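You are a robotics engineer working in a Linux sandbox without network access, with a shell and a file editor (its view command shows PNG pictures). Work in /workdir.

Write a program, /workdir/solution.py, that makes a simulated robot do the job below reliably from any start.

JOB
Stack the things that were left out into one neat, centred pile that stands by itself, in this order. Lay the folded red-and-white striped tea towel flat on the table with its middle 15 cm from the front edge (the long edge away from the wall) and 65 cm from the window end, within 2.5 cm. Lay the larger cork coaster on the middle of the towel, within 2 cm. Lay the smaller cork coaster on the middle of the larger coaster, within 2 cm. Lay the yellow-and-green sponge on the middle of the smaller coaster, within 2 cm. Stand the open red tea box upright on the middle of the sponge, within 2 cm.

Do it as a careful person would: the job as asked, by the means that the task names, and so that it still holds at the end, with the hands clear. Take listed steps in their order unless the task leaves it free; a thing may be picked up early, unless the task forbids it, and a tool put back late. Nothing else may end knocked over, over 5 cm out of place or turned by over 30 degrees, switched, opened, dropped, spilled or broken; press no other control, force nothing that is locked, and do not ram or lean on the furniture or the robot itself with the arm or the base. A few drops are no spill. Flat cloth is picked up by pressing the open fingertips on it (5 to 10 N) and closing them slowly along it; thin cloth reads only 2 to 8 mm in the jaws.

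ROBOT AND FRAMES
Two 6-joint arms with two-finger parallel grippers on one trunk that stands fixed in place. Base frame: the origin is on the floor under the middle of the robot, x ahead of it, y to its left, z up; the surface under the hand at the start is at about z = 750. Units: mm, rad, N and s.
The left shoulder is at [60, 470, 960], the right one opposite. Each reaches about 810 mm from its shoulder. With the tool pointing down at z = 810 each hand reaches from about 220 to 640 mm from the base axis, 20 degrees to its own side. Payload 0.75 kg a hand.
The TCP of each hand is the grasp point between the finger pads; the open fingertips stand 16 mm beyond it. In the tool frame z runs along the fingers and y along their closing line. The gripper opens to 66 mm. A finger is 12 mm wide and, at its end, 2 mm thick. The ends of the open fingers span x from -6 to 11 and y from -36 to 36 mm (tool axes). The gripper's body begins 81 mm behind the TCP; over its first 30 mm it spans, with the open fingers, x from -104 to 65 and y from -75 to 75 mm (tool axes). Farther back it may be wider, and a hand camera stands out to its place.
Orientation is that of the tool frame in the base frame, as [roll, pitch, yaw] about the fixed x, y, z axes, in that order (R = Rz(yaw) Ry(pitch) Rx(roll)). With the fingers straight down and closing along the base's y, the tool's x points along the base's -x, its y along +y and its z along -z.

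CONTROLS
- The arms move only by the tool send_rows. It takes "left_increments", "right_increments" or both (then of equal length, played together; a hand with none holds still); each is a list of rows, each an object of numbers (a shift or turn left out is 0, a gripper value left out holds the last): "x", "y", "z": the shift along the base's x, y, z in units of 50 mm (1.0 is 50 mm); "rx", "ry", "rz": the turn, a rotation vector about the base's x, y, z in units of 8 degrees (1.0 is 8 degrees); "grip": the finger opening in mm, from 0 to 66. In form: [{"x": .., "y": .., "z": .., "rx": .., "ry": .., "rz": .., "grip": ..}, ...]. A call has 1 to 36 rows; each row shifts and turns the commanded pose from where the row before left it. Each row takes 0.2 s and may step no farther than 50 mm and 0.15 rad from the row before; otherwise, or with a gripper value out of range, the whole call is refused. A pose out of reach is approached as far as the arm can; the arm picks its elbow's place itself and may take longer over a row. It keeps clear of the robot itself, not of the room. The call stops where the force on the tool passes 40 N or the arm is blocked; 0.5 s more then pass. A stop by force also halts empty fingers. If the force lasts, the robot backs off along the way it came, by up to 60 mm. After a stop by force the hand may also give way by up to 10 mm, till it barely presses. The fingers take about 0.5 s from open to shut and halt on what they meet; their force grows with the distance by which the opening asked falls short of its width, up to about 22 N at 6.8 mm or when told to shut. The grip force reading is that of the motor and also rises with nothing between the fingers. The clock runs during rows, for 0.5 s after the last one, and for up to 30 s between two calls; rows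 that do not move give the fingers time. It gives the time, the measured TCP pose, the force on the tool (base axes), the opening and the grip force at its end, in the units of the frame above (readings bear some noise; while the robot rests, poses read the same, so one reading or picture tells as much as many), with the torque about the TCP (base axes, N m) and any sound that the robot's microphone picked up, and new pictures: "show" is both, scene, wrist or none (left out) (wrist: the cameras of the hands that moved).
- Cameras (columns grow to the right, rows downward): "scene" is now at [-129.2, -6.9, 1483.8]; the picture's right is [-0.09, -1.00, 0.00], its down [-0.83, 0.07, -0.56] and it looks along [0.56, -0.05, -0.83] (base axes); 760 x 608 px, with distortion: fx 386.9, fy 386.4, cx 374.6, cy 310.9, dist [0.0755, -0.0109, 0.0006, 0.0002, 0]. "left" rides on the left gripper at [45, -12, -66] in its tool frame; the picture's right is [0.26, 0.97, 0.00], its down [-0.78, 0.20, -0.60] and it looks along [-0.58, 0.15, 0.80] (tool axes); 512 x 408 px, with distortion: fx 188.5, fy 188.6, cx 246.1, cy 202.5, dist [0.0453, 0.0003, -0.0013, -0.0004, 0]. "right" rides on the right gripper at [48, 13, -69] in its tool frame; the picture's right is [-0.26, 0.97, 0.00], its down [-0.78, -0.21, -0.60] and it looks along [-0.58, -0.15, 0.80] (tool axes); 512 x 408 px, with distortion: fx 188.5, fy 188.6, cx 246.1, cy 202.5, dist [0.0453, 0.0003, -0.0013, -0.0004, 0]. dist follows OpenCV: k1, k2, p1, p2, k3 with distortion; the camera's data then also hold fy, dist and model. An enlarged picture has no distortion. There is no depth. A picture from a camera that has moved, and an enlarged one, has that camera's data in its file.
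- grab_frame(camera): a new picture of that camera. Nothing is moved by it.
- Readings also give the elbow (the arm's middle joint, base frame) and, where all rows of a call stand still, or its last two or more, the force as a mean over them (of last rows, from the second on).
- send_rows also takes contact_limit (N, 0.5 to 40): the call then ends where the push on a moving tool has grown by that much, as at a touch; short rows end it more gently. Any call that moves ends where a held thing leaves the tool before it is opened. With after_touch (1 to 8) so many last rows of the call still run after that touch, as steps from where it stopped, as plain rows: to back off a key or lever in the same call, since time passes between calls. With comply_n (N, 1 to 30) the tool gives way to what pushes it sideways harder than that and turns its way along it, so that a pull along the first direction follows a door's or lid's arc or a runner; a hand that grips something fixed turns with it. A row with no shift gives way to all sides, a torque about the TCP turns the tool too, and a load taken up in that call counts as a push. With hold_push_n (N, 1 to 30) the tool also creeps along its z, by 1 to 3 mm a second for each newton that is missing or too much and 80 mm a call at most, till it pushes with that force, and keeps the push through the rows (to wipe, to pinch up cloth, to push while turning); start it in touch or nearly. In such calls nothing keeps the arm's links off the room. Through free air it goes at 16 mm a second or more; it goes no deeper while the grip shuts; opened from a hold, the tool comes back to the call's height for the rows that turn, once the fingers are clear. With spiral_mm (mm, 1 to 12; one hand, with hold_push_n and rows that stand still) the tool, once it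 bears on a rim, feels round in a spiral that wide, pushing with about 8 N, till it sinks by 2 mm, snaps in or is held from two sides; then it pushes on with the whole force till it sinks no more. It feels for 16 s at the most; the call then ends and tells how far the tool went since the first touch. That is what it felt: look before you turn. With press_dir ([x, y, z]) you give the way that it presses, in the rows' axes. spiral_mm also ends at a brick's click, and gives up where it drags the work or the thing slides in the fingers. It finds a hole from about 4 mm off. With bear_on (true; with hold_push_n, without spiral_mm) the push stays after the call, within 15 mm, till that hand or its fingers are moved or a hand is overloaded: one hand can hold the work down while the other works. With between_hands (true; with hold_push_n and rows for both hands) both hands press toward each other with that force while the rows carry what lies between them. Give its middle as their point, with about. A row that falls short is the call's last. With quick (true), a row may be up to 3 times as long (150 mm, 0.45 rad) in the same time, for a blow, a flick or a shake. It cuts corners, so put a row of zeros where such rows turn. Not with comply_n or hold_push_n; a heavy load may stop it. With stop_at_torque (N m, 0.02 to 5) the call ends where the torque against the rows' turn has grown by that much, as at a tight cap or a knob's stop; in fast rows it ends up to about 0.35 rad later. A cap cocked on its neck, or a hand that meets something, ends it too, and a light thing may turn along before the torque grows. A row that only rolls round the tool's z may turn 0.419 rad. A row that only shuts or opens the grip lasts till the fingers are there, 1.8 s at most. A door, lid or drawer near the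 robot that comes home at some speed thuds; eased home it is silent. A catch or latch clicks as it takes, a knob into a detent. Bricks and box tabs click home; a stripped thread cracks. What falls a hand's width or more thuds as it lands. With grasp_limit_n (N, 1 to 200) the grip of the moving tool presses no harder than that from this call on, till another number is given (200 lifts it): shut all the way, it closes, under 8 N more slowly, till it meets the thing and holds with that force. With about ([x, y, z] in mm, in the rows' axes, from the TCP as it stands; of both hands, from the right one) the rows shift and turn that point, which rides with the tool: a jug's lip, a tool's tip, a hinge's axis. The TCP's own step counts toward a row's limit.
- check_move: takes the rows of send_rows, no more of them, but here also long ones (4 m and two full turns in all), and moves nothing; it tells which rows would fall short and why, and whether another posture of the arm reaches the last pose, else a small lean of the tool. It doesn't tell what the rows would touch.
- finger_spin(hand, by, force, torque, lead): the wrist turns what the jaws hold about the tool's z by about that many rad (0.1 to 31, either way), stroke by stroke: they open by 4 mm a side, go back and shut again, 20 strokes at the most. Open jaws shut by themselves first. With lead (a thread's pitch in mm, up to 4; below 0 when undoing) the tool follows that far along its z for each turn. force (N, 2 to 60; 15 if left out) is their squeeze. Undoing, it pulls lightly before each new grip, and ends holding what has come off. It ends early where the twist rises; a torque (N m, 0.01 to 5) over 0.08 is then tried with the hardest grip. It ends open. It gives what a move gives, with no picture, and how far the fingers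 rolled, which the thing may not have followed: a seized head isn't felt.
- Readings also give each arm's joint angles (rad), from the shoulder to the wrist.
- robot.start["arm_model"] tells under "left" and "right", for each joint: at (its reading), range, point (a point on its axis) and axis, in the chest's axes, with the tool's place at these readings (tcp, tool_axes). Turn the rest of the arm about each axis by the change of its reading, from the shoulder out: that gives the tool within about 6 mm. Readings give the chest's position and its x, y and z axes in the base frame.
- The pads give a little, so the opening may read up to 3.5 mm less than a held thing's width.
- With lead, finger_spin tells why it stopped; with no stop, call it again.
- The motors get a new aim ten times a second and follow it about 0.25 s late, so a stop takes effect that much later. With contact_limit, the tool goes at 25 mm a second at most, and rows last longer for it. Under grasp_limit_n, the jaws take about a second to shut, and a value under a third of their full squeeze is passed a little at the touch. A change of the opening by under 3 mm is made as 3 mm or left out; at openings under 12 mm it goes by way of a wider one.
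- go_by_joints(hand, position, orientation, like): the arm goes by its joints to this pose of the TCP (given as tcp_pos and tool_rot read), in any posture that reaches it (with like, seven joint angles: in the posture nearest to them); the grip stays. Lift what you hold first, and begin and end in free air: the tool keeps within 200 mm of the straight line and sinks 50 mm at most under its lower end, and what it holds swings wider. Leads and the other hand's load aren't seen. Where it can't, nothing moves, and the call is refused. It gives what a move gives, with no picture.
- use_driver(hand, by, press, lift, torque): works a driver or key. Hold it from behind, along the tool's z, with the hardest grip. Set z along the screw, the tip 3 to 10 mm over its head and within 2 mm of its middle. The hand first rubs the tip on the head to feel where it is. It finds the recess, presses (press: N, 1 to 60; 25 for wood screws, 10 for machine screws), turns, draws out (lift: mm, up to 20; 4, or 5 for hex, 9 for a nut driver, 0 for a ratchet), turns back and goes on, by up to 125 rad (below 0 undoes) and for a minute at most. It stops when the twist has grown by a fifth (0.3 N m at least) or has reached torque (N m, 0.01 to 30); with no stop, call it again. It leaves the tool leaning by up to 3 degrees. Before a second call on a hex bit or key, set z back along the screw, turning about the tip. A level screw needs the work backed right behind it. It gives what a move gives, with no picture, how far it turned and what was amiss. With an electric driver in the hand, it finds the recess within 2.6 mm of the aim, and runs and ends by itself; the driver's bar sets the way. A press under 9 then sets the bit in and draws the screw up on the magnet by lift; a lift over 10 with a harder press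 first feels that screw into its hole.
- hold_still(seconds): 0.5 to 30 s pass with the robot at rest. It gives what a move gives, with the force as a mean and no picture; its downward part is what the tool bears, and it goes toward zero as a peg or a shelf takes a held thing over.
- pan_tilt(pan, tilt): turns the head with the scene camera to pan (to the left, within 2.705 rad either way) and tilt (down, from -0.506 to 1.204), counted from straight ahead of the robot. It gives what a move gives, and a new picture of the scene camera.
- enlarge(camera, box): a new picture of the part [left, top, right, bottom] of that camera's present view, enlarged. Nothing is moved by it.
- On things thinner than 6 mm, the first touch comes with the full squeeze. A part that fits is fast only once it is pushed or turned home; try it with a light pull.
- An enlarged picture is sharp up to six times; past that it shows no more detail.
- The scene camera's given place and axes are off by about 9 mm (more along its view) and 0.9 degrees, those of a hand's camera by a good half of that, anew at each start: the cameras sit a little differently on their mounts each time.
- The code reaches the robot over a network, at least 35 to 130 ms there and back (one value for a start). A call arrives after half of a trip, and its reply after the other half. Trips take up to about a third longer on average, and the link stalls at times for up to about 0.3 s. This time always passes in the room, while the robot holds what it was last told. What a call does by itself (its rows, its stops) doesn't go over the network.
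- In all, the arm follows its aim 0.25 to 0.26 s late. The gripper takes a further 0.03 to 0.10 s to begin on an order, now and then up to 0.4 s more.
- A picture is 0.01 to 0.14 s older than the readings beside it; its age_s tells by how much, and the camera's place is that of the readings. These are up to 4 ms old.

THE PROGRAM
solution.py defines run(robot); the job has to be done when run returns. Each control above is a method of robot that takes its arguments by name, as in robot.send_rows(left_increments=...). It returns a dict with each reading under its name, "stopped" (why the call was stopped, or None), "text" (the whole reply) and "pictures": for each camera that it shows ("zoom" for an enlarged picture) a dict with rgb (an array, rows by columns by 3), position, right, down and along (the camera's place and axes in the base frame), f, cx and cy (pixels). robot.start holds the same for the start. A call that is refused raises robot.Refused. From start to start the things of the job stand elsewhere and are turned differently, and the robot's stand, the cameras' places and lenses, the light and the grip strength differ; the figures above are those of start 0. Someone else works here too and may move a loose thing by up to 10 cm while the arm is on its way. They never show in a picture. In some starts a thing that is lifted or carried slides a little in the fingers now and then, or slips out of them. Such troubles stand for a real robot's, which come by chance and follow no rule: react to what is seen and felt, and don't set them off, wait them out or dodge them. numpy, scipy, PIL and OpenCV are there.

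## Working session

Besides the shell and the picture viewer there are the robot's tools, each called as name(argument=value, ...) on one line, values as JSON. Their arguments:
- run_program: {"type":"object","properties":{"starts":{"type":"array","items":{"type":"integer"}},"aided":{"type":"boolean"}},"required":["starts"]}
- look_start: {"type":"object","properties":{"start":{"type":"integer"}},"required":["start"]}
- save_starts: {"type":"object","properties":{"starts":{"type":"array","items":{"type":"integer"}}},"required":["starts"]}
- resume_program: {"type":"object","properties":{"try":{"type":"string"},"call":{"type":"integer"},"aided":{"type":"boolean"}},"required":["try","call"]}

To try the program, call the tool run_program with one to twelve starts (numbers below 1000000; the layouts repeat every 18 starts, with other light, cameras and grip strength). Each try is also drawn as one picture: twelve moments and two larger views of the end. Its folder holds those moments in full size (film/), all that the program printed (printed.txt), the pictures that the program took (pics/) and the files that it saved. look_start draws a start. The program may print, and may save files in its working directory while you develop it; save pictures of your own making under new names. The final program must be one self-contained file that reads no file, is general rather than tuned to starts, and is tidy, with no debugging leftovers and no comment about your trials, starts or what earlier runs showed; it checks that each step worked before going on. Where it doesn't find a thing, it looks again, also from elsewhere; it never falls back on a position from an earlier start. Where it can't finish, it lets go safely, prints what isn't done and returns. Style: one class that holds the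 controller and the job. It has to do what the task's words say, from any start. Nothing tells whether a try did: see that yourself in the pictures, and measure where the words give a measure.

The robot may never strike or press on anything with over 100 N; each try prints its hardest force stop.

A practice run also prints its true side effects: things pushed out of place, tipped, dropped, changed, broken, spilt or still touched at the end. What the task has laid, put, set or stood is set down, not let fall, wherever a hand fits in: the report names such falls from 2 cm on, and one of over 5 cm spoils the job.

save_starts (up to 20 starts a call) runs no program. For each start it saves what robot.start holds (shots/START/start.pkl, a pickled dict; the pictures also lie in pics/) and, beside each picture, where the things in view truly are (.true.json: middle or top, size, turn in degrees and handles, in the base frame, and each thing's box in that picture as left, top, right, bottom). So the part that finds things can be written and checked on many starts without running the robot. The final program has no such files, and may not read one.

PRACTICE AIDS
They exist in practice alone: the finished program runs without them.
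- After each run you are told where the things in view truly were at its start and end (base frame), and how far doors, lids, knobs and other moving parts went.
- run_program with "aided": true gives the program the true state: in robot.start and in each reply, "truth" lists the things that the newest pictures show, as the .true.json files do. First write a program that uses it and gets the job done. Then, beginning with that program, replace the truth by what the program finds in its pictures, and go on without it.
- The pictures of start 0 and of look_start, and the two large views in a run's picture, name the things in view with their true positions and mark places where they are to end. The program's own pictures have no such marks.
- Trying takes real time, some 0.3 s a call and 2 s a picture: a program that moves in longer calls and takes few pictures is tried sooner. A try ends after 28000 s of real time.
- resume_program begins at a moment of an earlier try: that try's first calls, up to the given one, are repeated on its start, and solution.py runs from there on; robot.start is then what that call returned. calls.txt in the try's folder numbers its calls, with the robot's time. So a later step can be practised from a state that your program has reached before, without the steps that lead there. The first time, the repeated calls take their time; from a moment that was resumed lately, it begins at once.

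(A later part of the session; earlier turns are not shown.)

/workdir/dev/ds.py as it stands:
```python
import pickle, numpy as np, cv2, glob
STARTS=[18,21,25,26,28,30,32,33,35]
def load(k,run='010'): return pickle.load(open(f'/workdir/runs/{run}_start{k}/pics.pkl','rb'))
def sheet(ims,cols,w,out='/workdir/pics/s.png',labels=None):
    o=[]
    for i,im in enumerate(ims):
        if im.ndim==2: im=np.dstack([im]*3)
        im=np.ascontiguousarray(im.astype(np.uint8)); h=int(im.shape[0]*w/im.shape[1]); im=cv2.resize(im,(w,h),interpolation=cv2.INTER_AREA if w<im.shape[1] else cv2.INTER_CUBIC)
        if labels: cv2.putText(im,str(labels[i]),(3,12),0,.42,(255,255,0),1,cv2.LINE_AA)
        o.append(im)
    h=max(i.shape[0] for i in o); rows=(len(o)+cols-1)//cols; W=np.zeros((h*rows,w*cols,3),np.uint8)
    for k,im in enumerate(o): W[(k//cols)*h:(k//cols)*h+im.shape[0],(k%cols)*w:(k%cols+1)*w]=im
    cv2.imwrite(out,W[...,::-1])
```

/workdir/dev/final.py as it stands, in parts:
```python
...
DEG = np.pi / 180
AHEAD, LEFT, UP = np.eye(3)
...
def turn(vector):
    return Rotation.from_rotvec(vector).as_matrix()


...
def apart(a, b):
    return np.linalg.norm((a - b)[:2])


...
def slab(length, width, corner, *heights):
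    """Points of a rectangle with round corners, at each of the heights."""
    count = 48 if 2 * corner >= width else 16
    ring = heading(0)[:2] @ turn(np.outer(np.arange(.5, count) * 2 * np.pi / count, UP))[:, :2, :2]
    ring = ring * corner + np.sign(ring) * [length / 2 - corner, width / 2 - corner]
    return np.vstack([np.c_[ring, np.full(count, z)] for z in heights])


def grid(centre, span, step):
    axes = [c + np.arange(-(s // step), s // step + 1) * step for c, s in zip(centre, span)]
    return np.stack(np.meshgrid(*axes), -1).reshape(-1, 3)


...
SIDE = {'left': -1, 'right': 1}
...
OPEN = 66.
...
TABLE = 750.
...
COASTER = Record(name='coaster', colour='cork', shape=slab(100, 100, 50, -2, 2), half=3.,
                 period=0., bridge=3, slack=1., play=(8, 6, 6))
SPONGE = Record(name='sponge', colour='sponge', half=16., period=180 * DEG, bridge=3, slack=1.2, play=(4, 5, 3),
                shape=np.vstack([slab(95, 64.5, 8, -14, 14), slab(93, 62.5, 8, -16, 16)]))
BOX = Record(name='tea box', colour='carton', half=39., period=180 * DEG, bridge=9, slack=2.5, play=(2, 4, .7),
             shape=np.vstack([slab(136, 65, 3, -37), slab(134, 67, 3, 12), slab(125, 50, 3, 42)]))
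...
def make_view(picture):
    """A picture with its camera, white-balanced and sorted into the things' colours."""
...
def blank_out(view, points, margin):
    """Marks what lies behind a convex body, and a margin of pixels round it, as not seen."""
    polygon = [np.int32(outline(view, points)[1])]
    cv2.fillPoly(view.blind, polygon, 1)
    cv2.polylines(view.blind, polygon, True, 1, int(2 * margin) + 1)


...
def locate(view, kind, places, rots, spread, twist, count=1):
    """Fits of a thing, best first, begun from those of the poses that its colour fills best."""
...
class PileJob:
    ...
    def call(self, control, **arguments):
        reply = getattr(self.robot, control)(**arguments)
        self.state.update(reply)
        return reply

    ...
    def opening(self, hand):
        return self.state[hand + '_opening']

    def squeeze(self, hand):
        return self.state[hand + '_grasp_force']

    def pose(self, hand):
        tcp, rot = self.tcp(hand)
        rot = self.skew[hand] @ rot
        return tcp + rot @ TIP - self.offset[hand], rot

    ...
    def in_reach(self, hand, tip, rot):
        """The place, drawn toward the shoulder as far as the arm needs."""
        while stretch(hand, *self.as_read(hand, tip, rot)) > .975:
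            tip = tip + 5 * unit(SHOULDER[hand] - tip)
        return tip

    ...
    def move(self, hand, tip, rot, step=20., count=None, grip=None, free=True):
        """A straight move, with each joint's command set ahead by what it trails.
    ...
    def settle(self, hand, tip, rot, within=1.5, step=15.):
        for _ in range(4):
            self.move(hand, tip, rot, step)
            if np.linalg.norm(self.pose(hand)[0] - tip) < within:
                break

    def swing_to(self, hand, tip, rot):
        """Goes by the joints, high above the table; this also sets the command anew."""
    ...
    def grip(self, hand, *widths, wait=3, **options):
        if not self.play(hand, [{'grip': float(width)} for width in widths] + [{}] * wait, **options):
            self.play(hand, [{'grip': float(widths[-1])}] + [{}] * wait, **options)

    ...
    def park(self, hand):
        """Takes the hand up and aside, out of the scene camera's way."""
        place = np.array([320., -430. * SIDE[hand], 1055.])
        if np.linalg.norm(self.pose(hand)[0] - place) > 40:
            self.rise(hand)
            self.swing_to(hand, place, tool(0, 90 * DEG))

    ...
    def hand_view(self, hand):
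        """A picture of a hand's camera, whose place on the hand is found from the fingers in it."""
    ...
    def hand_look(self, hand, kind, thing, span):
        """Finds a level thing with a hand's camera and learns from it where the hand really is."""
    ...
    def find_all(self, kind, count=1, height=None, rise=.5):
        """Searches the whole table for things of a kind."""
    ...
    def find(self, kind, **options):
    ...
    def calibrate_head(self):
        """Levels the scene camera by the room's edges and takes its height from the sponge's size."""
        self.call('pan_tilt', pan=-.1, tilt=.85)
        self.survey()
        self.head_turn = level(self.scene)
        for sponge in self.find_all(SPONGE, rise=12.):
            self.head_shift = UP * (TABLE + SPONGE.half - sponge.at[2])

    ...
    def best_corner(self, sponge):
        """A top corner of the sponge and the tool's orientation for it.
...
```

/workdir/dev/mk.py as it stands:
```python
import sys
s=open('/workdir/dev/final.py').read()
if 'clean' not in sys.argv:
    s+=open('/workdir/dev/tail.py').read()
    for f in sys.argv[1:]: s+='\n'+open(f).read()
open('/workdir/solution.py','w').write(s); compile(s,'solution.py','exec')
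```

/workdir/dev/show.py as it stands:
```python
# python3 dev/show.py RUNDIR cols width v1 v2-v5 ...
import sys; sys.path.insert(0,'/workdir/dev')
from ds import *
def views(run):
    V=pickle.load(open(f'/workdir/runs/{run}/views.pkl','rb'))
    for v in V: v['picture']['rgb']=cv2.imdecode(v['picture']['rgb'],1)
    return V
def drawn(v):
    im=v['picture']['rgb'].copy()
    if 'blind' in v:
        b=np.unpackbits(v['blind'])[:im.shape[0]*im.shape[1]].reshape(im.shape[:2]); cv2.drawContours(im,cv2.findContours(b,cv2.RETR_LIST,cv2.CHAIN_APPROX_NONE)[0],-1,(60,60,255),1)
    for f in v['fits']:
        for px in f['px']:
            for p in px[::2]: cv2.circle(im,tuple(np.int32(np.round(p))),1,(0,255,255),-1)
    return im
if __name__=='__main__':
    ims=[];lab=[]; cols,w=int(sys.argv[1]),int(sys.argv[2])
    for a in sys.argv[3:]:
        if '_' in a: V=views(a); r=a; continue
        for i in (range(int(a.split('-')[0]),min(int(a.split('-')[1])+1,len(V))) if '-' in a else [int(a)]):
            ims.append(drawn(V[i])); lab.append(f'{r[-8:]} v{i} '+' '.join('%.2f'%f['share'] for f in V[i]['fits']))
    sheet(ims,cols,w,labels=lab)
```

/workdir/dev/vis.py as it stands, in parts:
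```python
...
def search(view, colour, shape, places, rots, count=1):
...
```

```bash
cd /workdir && cat > dev/x2.py <<'EOF'
def sp(job):
    r=job.call('grab_frame',camera='scene'); t=[t for t in r['truth'] if t['name']=='sponge']
    if not t: return np.zeros(3)
    return np.array(t[0]['centre'])
def EXPERIMENT(job):
    self=job
    for hand in SIDE: self.park(hand)
    self.calibrate_head()
    self.stands=[c.at for c in self.find_all(COASTER, 2, TABLE + 80, 60.)]
    for close in (39,33,27,21,36,30):
        sponge=self.find(SPONGE); corner,inward,rot=self.best_corner(sponge)
        self.swing_to('left', self.in_reach('left', corner + 150 * UP, rot), rot)
        self.grip('left',50, OPEN)
        for up, span in ((50, 42.), (12, 14.)):
            self.settle('left', corner + 20 * inward + up * UP, rot, span / 4)
            self.hand_look('left', SPONGE, sponge, span)
        self.settle('left', corner + 20 * inward - 25 * UP, rot, 2.5, step=6.)
        self.move('left', corner + 26 * inward - 25 * UP, rot, step=4., free=False)
        tip,rot=self.pose('left'); c0=sp(job); out=[]
        def rel(tag):
            c=sp(job); t,R=self.pose('left'); d=rot@(R.T@(c-t))-(c0-tip); out.append('%s F%.1f in%.0f z%.0f'%(tag,self.squeeze('left'),d@inward,d[2]))
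        self.grip('left',close); rel('shut %.0f'%self.opening('left'))
        try:
            self.move('left',tip+50*UP,rot,step=12.,free=False); rel('| up')
            for d,a in ((100,0),(100,-40),(100,0),(0,0)): self.move('left',tip+50*UP-d*AHEAD,turn(UP*a*DEG)@rot,step=12.,free=False)
            self.call('hold_still',seconds=8); rel('| later'); self.hand_view('left')
            self.move('left',tip,rot,step=8.,free=False)
        except RuntimeError: pass
        self.grip('left',50,58,OPEN)
        self.move('left',tip-12*inward+3*UP,rot,step=4.,free=False); self.move('left',tip-18*inward+45*UP,rot,step=8.,free=False)
        print(close,*out,'| left',sp(job)-c0); self.park('left')
EOF
python3 dev/mk.py dev/x2.py
```

```text
(no output)
```

run_program(starts=[52,41], aided=true)

```text
start 52: the program ran to its end; ended at 302 s after 192 calls; force stops 0; side effects: sponge was dropped, not set down; sponge was let fall 19 cm into its place; picture: runs/018_start52/film.png
truly, at the start (base frame, mm): folded tea towel middle [430.0, 159.0, 758.0], turned -171.0 degrees; table top [630.0, 150.0, 750.0], turned -90.0 degrees; coaster middle [550.0, -100.0, 848.0], turned -90.0 degrees; coaster middle [600.0, 70.0, 853.0], turned -90.0 degrees; sponge middle [594.0, 268.0, 766.0]; tea box middle [313.0, -329.0, 789.0], turned -90.0 degrees; mug middle [560.0, -82.0, 797.0], turned 90.0 degrees; milk jug middle [618.0, 70.0, 800.0], turned 0.0 degrees; blue ice cream ball middle [613.0, -220.0, 779.0], turned -10.0 degrees; mug middle [570.0, 445.0, 797.0], turned 110.0 degrees; green ice cream ball middle [631.0, -188.0, 779.0], turned -50.0 degrees; blue ice cream ball middle [630.0, -208.0, 767.0], turned 110.0 degrees; green ice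 cream ball middle [628.0, -233.0, 767.0], turned 150.0 degrees; small bowl middle [650.0, -220.0, 773.0], turned -90.0 degrees; green ice cream ball middle [668.0, -188.0, 779.0], turned -90.0 degrees; green ice cream ball middle [650.0, -220.0, 767.0], turned -90.0 degrees
truly, at the end (base frame, mm): folded tea towel middle [430.0, 159.0, 758.0], turned -171.0 degrees; table top [630.0, 150.0, 750.0], turned -90.0 degrees; coaster middle [550.0, -100.0, 848.0], turned -90.0 degrees; coaster middle [600.0, 70.0, 853.0], turned -90.0 degrees; sponge middle [578.0, 296.0, 766.0]; tea box middle [313.0, -329.0, 789.0], turned -90.0 degrees; window handle middle [246.0, -699.0, 1287.0], turned to 0.0 degrees (shut 0.0, open 90.0); mug middle [570.0, 445.0, 797.0], turned 110.0 degrees; tall glass middle [590.0, 550.0, 825.0], turned -90.0 degrees; pint glass middle [569.0, 661.0, 825.0], turned -90.0 degrees; paper straw middle [592.0, 682.0, 858.0], turned 48.0 degrees; cocoa biscuit middle [605.0, -459.0, 761.0], turned -90.0 degrees; cocoa biscuit middle [605.0, -511.0, 761.0], turned -86.0 degrees; side plate middle [625.0, -485.0, 760.0], turned -90.0 degrees; cocoa biscuit middle [645.0, -459.0, 761.0], turned -94.0 degrees
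truly, parts that move: window handle turns from 0 (shut) to 90 (open) degrees: 0 at the start, 0 to 0 on the way, 0 at the end; syrup pump slides from 0 (shut) to 13 (open) mm: -0 at the start, -0 to -0 on the way, -0 at the end
39 shut 39 F2.9 in3 z-0 | up F3.1 in4 z-3 | later F2.7 in3 z-3 | left [5. 1. 0.]
33 shut 33 F3.9 in2 z1 | up F4.4 in3 z-3 | later F3.4 in3 z-3 | left [1. 3. 0.]
27 shut 27 F5.3 in1 z1 | up F4.7 in1 z-2 | later F5.1 in0 z-2 | left [ 18. -20.  39.]
21 shut 22 F6.7 in-0 z1 | up F7.0 in-1 z-2 | later F6.9 in-0 z-2 | left [ 9. -5.  0.]
36 shut 36 F3.2 in1 z1 | up F3.3 in2 z-3 | later F3.6 in2 z-2 | left [3. 1. 0.]
30 shut 30 F4.3 in2 z-0 | up F4.5 in3 z-3 | later F4.4 in2 z-3 | left [8. 0. 0.]

start 41: the program ran to its end; ended at 290 s after 188 calls; force stops 0; side effects: none; picture: runs/018_start41/film.png
truly, at the start (base frame, mm): folded tea towel middle [350.0, 365.0, 758.0], turned -118.0 degrees; table top [630.0, 150.0, 750.0], turned -90.0 degrees; coaster middle [550.0, -100.0, 848.0], turned -90.0 degrees; coaster middle [600.0, 70.0, 853.0], turned -90.0 degrees; sponge middle [595.0, 218.0, 766.0]; tea box middle [369.0, -362.0, 789.0], turned -90.0 degrees; mug middle [560.0, -82.0, 797.0], turned 90.0 degrees; blue ice cream ball middle [613.0, -220.0, 779.0], turned -10.0 degrees; green ice cream ball middle [631.0, -188.0, 779.0], turned -50.0 degrees; milk jug middle [618.0, 70.0, 800.0], turned 0.0 degrees; blue ice cream ball middle [630.0, -208.0, 767.0], turned 110.0 degrees; small bowl middle [650.0, -220.0, 773.0], turned -90.0 degrees; green ice cream ball middle [650.0, -221.0, 767.0], turned -90.0 degrees; green ice cream ball middle [668.0, -188.0, 779.0], turned -90.0 degrees; green ice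 cream ball middle [649.0, -245.0, 767.0], turned -50.0 degrees; green ice cream ball middle [671.0, -208.0, 767.0], turned 30.0 degrees
truly, at the end (base frame, mm): folded tea towel middle [350.0, 365.0, 758.0], turned -118.0 degrees; table top [630.0, 150.0, 750.0], turned -90.0 degrees; coaster middle [550.0, -100.0, 848.0], turned -90.0 degrees; coaster middle [600.0, 70.0, 853.0], turned -90.0 degrees; sponge middle [612.0, 204.0, 766.0]; tea box middle [369.0, -362.0, 789.0], turned -90.0 degrees; window handle middle [246.0, -699.0, 1287.0], turned to 0.0 degrees (shut 0.0, open 90.0); mug middle [570.0, 445.0, 797.0], turned 110.0 degrees; tall glass middle [590.0, 550.0, 825.0], turned -90.0 degrees; cocoa biscuit middle [605.0, -459.0, 761.0], turned -90.0 degrees; pint glass middle [570.0, 661.0, 825.0], turned -90.0 degrees; paper straw middle [598.0, 671.0, 858.0], turned 15.0 degrees; paper straw middle [592.0, 682.0, 858.0], turned 48.0 degrees; cocoa biscuit middle [605.0, -511.0, 761.0], turned -86.0 degrees; side plate middle [625.0, -485.0, 760.0], turned -90.0 degrees
truly, parts that move: window handle turns from 0 (shut) to 90 (open) degrees: 0 at the start, 0 to 0 on the way, 0 at the end; syrup pump slides from 0 (shut) to 13 (open) mm: -0 at the start, -0 to -0 on the way, -0 at the end
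39 shut 38 F2.8 in2 z-0 | up F2.9 in1 z-3 | later F2.8 in2 z-4 | left [5. 0. 0.]
33 shut 33 F3.7 in2 z-0 | up F3.6 in1 z-4 | later F3.9 in2 z-3 | left [ 0. -3.  0.]
27 shut 28 F4.2 in1 z1 | up F4.9 in1 z-4 | later F4.7 in1 z-3 | left [ 1. -2.  0.]
21 shut 22 F7.6 in1 z-0 | up F7.6 in1 z-3 | later F6.8 in1 z-3 | left [ 3. -3.  0.]
36 shut 36 F3.4 in3 z-0 | up F3.0 in3 z-4 | later F3.0 in3 z-4 | left [ 6. -4.  0.]
30 shut 31 F4.2 in1 z-0 | up F4.5 in1 z-3 | later F4.7 in2 z-4 | left [ 2. -2.  0.]
```

```bash
cd /workdir; python3 - <<'EOF'
import sys
sys.path.insert(0,'/workdir/dev'); import show
from ds import *
V=show.views('018_start52'); ims=[];lab=[]
for i,v in enumerate(V):
    if v['picture']['rgb'].shape[1]==512 and 10<v['state']['left_opening']<45: ims.append(v['picture']['rgb'][60:330,100:420].copy()); lab.append(str(v['state']['left_opening']))
sheet(ims,3,400,labels=lab)
EOF
```

```text
(no output)
```

View /workdir/pics/s.png

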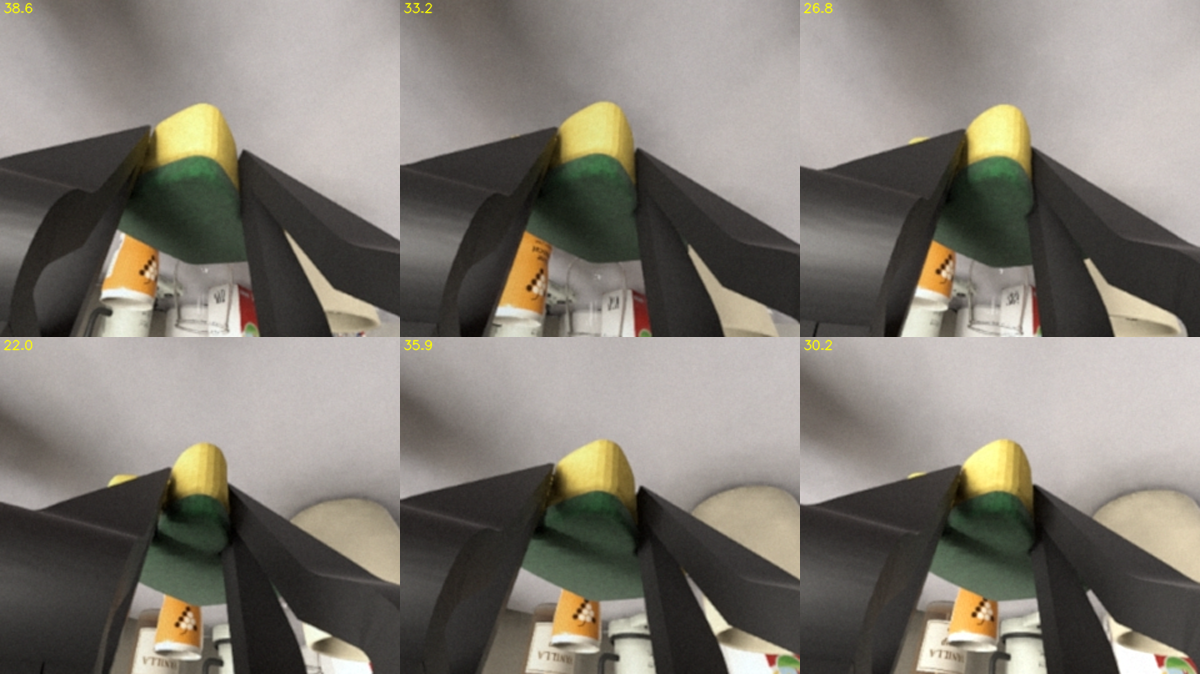

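```bash
cd /workdir && for r in 017_start36 016_start11 017_start48; do grep -E 'edge|find_goal|towel' runs/$r/log.txt | head -11 | cut -c1-150; echo; done; python3 dev/show.py 2 600 017_start36 5 9 016_start11 5 017_start48 5
```

```text
== lay_towel
 v4 measure tea towel exp [304.6 321.8 758.5] <[303.5 320.9 758.4] yaw 67 tilt 0.4 sup 0.73 sh 0.73> TRUE [289.0, 324.0, 758.0] yaw 66.0 tilt 0
 edge [503.5 -601.5 750. ] [0. -100. 0.]
 edge [232. 0. 750.] [-100. 0. 0.]
 v5 look tea towel off [-43.7 -8.3 1.6] skew [0.8 3. 0.5] sup 0.88 sh 0.69 mount 0.69 [6.9 2.9 2. ]
!! find_goal RuntimeError("the table's edge is not to be seen")
== lay_towel
 v7 measure tea towel exp [304.6 321.9 758.5] <[303.5 320.9 758.4] yaw 67 tilt 0.4 sup 0.73 sh 0.73> TRUE [289.0, 324.0, 758.0] yaw 66.0 tilt 0
 edge [508.8 -601.5 750. ] [0.9 -100. 0. ]
 edge [232. 0. 750.] [-100. 0. 0.]
 v8 look tea towel off [-39.4 8.8 1. ] skew [3.6 0.7 2.1] sup 0.90 sh 0.84 mount 0.69 [6.9 2.9 2. ]

== lay_towel
 v4 measure tea towel exp [278.6 335.6 758.3] <[279.6 333.5 757.8] yaw -1 tilt 0.6 sup 0.68 sh 0.68> TRUE [283.0, 327.0, 758.0] yaw 88.0 tilt 0
 edge [484.8 -592.5 750. ] [0.9 -100. 0. ]
 edge [203.6 0. 750. ] [-100. 0. 0.]
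 v5 look tea towel off [-3.7 8. 3.7] skew [-2.1 2.2 5. ] sup 0.97 sh 0.97 mount 0.66 [-3.6 -0. 3.7]
 edge [200.1 332.8 750. ] [-100. -0.9 0. ]
 v6 measure tea towel exp [279.6 333.5 757.8] <[279.4 333.8 757.3] yaw -1 tilt 1.0 sup 0.75 sh 0.75> TRUE [283.0, 327.0, 758.0] yaw 88.0 tilt 0
 find_goal [350.1 56.4 750. ]
== slide tea towel <[279.6 333.5 757.8] yaw -1 tilt 0.6 sup 0.68 sh 0.68>
 v7 measure tea towel exp [279.6 333.5 757.8] <[280.2 334.4 757.6] yaw -1 tilt 0.7 sup 0.73 sh 0.55> TRUE [283.0, 327.0, 758.0] yaw 88.0 tilt 0
 v8 measure tea towel exp [351.3 62.8 757.6] <[337.8 58.6 757.5] yaw -2 tilt 0.7 sup 0.98 sh 0.69> TRUE [350.0, 51.0, 756.0] yaw 88.0 tilt 0

== lay_towel
 v4 measure tea towel exp [344.2 181.2 758.5] <[343.7 179.1 757.9] yaw 25 tilt 0.1 sup 0.98 sh 0.98> TRUE [353.0, 177.0, 758.0] yaw -66.0 tilt 0
 edge [548.9 -595.5 750. ] [0.9 -100. 0. ]
 edge [204.7 1.6 750. ] [-100. 0.9 0. ]
 v5 look tea towel off [5.5 -2. -2.8] skew [-0.9 0. -1.3] sup 0.93 sh 0.93 mount 0.70 [-5. 2. 5.]
 edge [192.2 180.4 750. ] [-100. 0.9 0. ]
 v6 measure tea towel exp [343.7 179.1 757.9] <[344. 179.4 757.4] yaw 25 tilt 0.2 sup 0.97 sh 0.97> TRUE [353.0, 177.0, 758.0] yaw -66.0 tilt 0
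 find_goal [341.1 52.7 750. ]
== slide tea towel <[343.7 179.1 757.9] yaw 25 tilt 0.1 sup 0.98 sh 0.98>
 v7 measure tea towel exp [343.7 179.1 757.9] <[343.9 180. 757.6] yaw 25 tilt 0.2 sup 0.99 sh 0.69> TRUE [353.0, 177.0, 758.0] yaw -66.0 tilt 0
 v8 measure tea towel exp [345. 56.5 757.6] <[341.7 62.5 757.3] yaw 15 tilt 0.2 sup 0.99 sh 0.65> TRUE [351.0, 59.0, 756.0] yaw -76.0 tilt 0
```

View /workdir/pics/s.png

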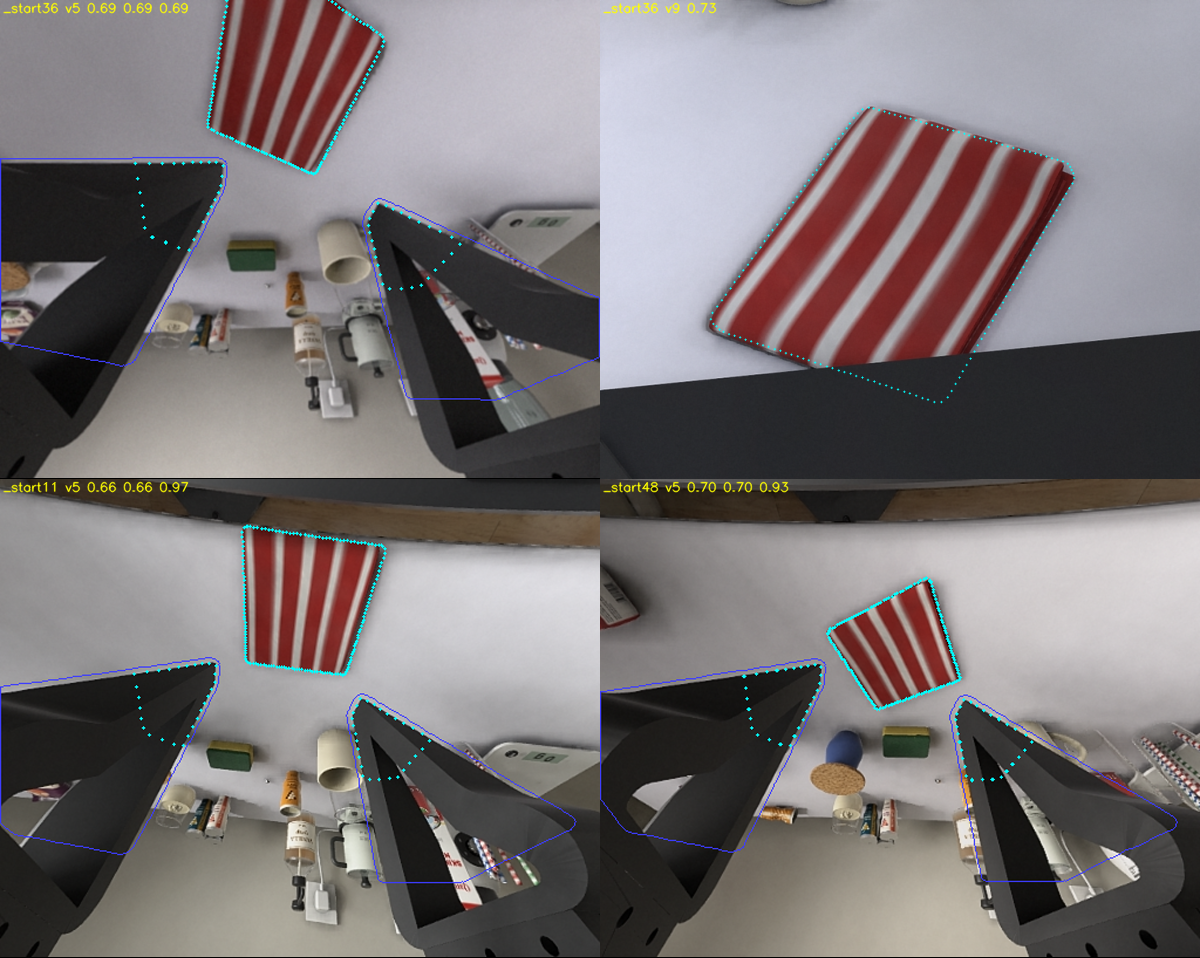

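```bash
cd /workdir && cat > dev/t8.py <<'EOF'
# on-pile checks on stored close-ups
import sys,time,re; sys.path.insert(0,'/workdir/dev')
from ds import *; from final import *; import show
np.set_printoptions(precision=1,suppress=True,linewidth=200)
PAIR=Record(**{**vars(COASTER),'shape':slab(100,100,50,-8,2)})
def meas(V,kind,at,blank=None,span=60.):
    v=make_view(V['picture']); v.position,v.axes=V['cam']
    if blank is not None: blank_out(v,blank+COASTER.shape,3)
    rots=[turn(UP*a) for a in np.arange(0,kind.period+1e-3,15*DEG)]
    f=locate(v,kind,grid(at,[span,span,0],4.),rots,[20.,20.,.5],[.2,.2,10.])
    return (f[0].share,apart(f[0].at,at)) if f else (0,0)
for r in sorted(glob.glob('/workdir/runs/01[67]_*')):
    L=open(r+'/log.txt').read().split('\n'); r=r.split('/')[-1]; V=show.views(r)
    def after(word,k=0):
        idx=[i for i,l in enumerate(L) if l.startswith('== lower') and word in l]
        if len(idx)<=k: return None
        m=[l for l in L[idx[k]:] if ' measure ' in l]
        return m[2] if len(m)>2 else None
    c1,c2,s=after('coaster'),after('coaster',1),after('sponge')
    no=lambda l:int(re.match(r' v(\d+)',l).group(1)); vec=lambda t:np.array(t.split(),float)
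    at1=vec(re.search(r'<\[(.*?)\]',c1).group(1)); t=time.time()
    out=['one: blank %.2f pair %.2f sponge %.2f'%(meas(V[no(c1)],COASTER,at1+6*UP,at1)[0],meas(V[no(c1)],PAIR,at1+6*UP)[0],meas(V[no(c1)],SPONGE,at1+25*UP)[0]),
         '| two: blank %.2f (%.0f)'%meas(V[no(c2)],COASTER,at1+6*UP,at1),'pair %.2f'%meas(V[no(c2)],PAIR,at1+6*UP)[0]]
    if s and no(s)<len(V): out+=['| sponge %.2f box %.2f'%(meas(V[no(s)],SPONGE,at1+25*UP)[0],meas(V[no(s)],BOX,at1+80*UP)[0]),'| box %.2f'%meas(V[-1],BOX,at1+80*UP)[0]]
    print(r[4:],*out,'%.1fs'%(time.time()-t))
EOF
python3 dev/t8.py
```

```text
start1 one: blank 0.00 pair 0.54 sponge 0.00 | two: blank 0.27 (2) pair 1.00 | sponge 1.00 box 0.41 | box 0.80 0.6s
start10 one: blank 0.00 pair 0.54 sponge 0.00 | two: blank 0.46 (8) pair 0.56 | sponge 1.00 box 0.35 | box 0.80 0.6s
start11 one: blank 0.00 pair 0.57 sponge 0.00 | two: blank 0.42 (5) pair 0.58 | sponge 0.99 box 0.46 | box 0.72 0.6s
start8 one: blank 0.00 pair 0.54 sponge 0.00 | two: blank 0.00 (6) pair 0.99 0.2s
start36 one: blank 0.00 pair 0.54 sponge 0.00 | two: blank 0.29 (2) pair 1.00 | sponge 0.99 box 0.46 | box 0.82 0.6s
start38 one: blank 0.00 pair 0.56 sponge 0.00 | two: blank 0.33 (3) pair 0.73 | sponge 1.00 box 0.35 | box 0.83 0.6s
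start39 one: blank 0.00 pair 0.56 sponge 0.00 | two: blank 0.39 (5) pair 0.59 | sponge 0.99 box 0.34 | box 0.79 0.6s
start41 one: blank 0.00 pair 0.51 sponge 0.00 | two: blank 0.33 (3) pair 0.78 | sponge 0.93 box 0.43 | box 0.73 0.6s
start43 one: blank 0.00 pair 0.53 sponge 0.00 | two: blank 0.22 (2) pair 0.87 | sponge 0.99 box 0.33 | box 0.78 0.6s
start45 one: blank 0.00 pair 0.53 sponge 0.00 | two: blank 0.24 (1) pair 1.00 | sponge 1.00 box 0.41 | box 0.77 0.6s
start48 one: blank 0.00 pair 0.54 sponge 0.00 | two: blank 0.41 (6) pair 0.56 | sponge 0.99 box 0.48 | box 0.75 0.6s
start50 one: blank 0.00 pair 0.59 sponge 0.00 | two: blank 0.18 (1) pair 0.98 | sponge 1.00 box 0.41 | box 0.83 0.6s
start52 one: blank 0.00 pair 0.52 sponge 0.00 | two: blank 0.00 (6) pair 0.98 0.2s
start53 one: blank 0.00 pair 0.53 sponge 0.00 | two: blank 0.33 (3) pair 0.74 | sponge 0.48 box 0.00 | box 0.00 0.5s
```

```bash
cd /workdir && for r in runs/01[3467]_*; do echo -n "${r#runs/???_start}:"; grep -B1 -m1 '== lay_box' $r/log.txt | head -1 | grep -oE 'sh [0-9.]+' | tr -d 'sh\n'; echo -n "/"; grep -m1 'measure tea towel' $r/log.txt | grep -oE 'sh [0-9.]+' | tr -d 'sh \n'; echo -n "  "; done; echo; grep -m3 'measure tea box' runs/017_start48/log.txt | cut -c1-160;  grep 'measure tea box' runs/017_start53/log.txt | head -2 | cut -c1-160; grep -A9 -m1 '== lay_box' runs/017_start36/log.txt | tail -3 | cut -c1-160
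```

```text
13: 0.88/1.00  15: 0.89/0.78  6: 0.87/1.00  9:/0.75  1:/0.69  10: 0.90/1.00  11: 0.86/0.68  12:/0.97  2:/0.74  3: 0.90/0.74  4: 0.86/0.95  5: 0.88/0.81  7: 0.87/0.82  8:/0.75  1: 0.85/0.70  10: 0.91/1.00  11: 0.87/0.68  8:/0.75  36: 0.96/0.73  38: 0.92/0.77  39: 0.87/0.75  41: 0.86/0.82  43: 0.86/0.81  45: 0.85/0.76  48: 0.94/0.98  50: 0.90/0.77  52:/0.67  53: 0.91/0.96  
 v34 measure tea box exp [261.3 -248. 788.9] <[261.4 -248.1 788.8] yaw 90 tilt 0.1 sup 0.94 sh 0.94> TRUE [269.0, -250.0, 789.0] yaw -90.0 tilt 0
 v36 measure tea box exp [261.4 -248.1 788.8] <[261.8 -249.8 788.7] yaw 90 tilt 0.2 sup 0.80 sh 0.58> TRUE [269.0, -250.0, 789.0] yaw -90.0 tilt 0
 v37 measure tea box exp [260.2 -248.2 868.3] <[258.2 -252.4 869.5] yaw 86 tilt 8.0 sup 0.79 sh 0.51> TRUE [268.0, -253.0, 868.0] yaw -90.0 tilt 1
 v32 measure tea box exp [283.4 -249.6 788.9] <[281.8 -249.4 789. ] yaw 90 tilt 0.1 sup 0.91 sh 0.91> TRUE [280.0, -247.0, 789.0] yaw -90.0 tilt 0
 v35 measure tea box exp [283.9 -249.3 788.9] <[282. -248.7 789. ] yaw 90 tilt 0.1 sup 0.92 sh 0.92> TRUE [280.0, -247.0, 789.0] yaw -90.0 tilt 0
 #117 move r [382.5 -158.3 846.1] [-0.8 1.1 0.4] F [2. 1. 7.] op 42.1 0.0 [36 17 112 36 39 -77]
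 v38 measure tea box exp [411.3 -159.9 788.7] <[367.6 -120.3 788.7] yaw 92 tilt 0.2 sup 0.39 sh 0.36> TRUE [336.0, -116.0, 789.0] yaw -88.0 tilt 0
!! lay_box RuntimeError('the tea box is not where it was')
```

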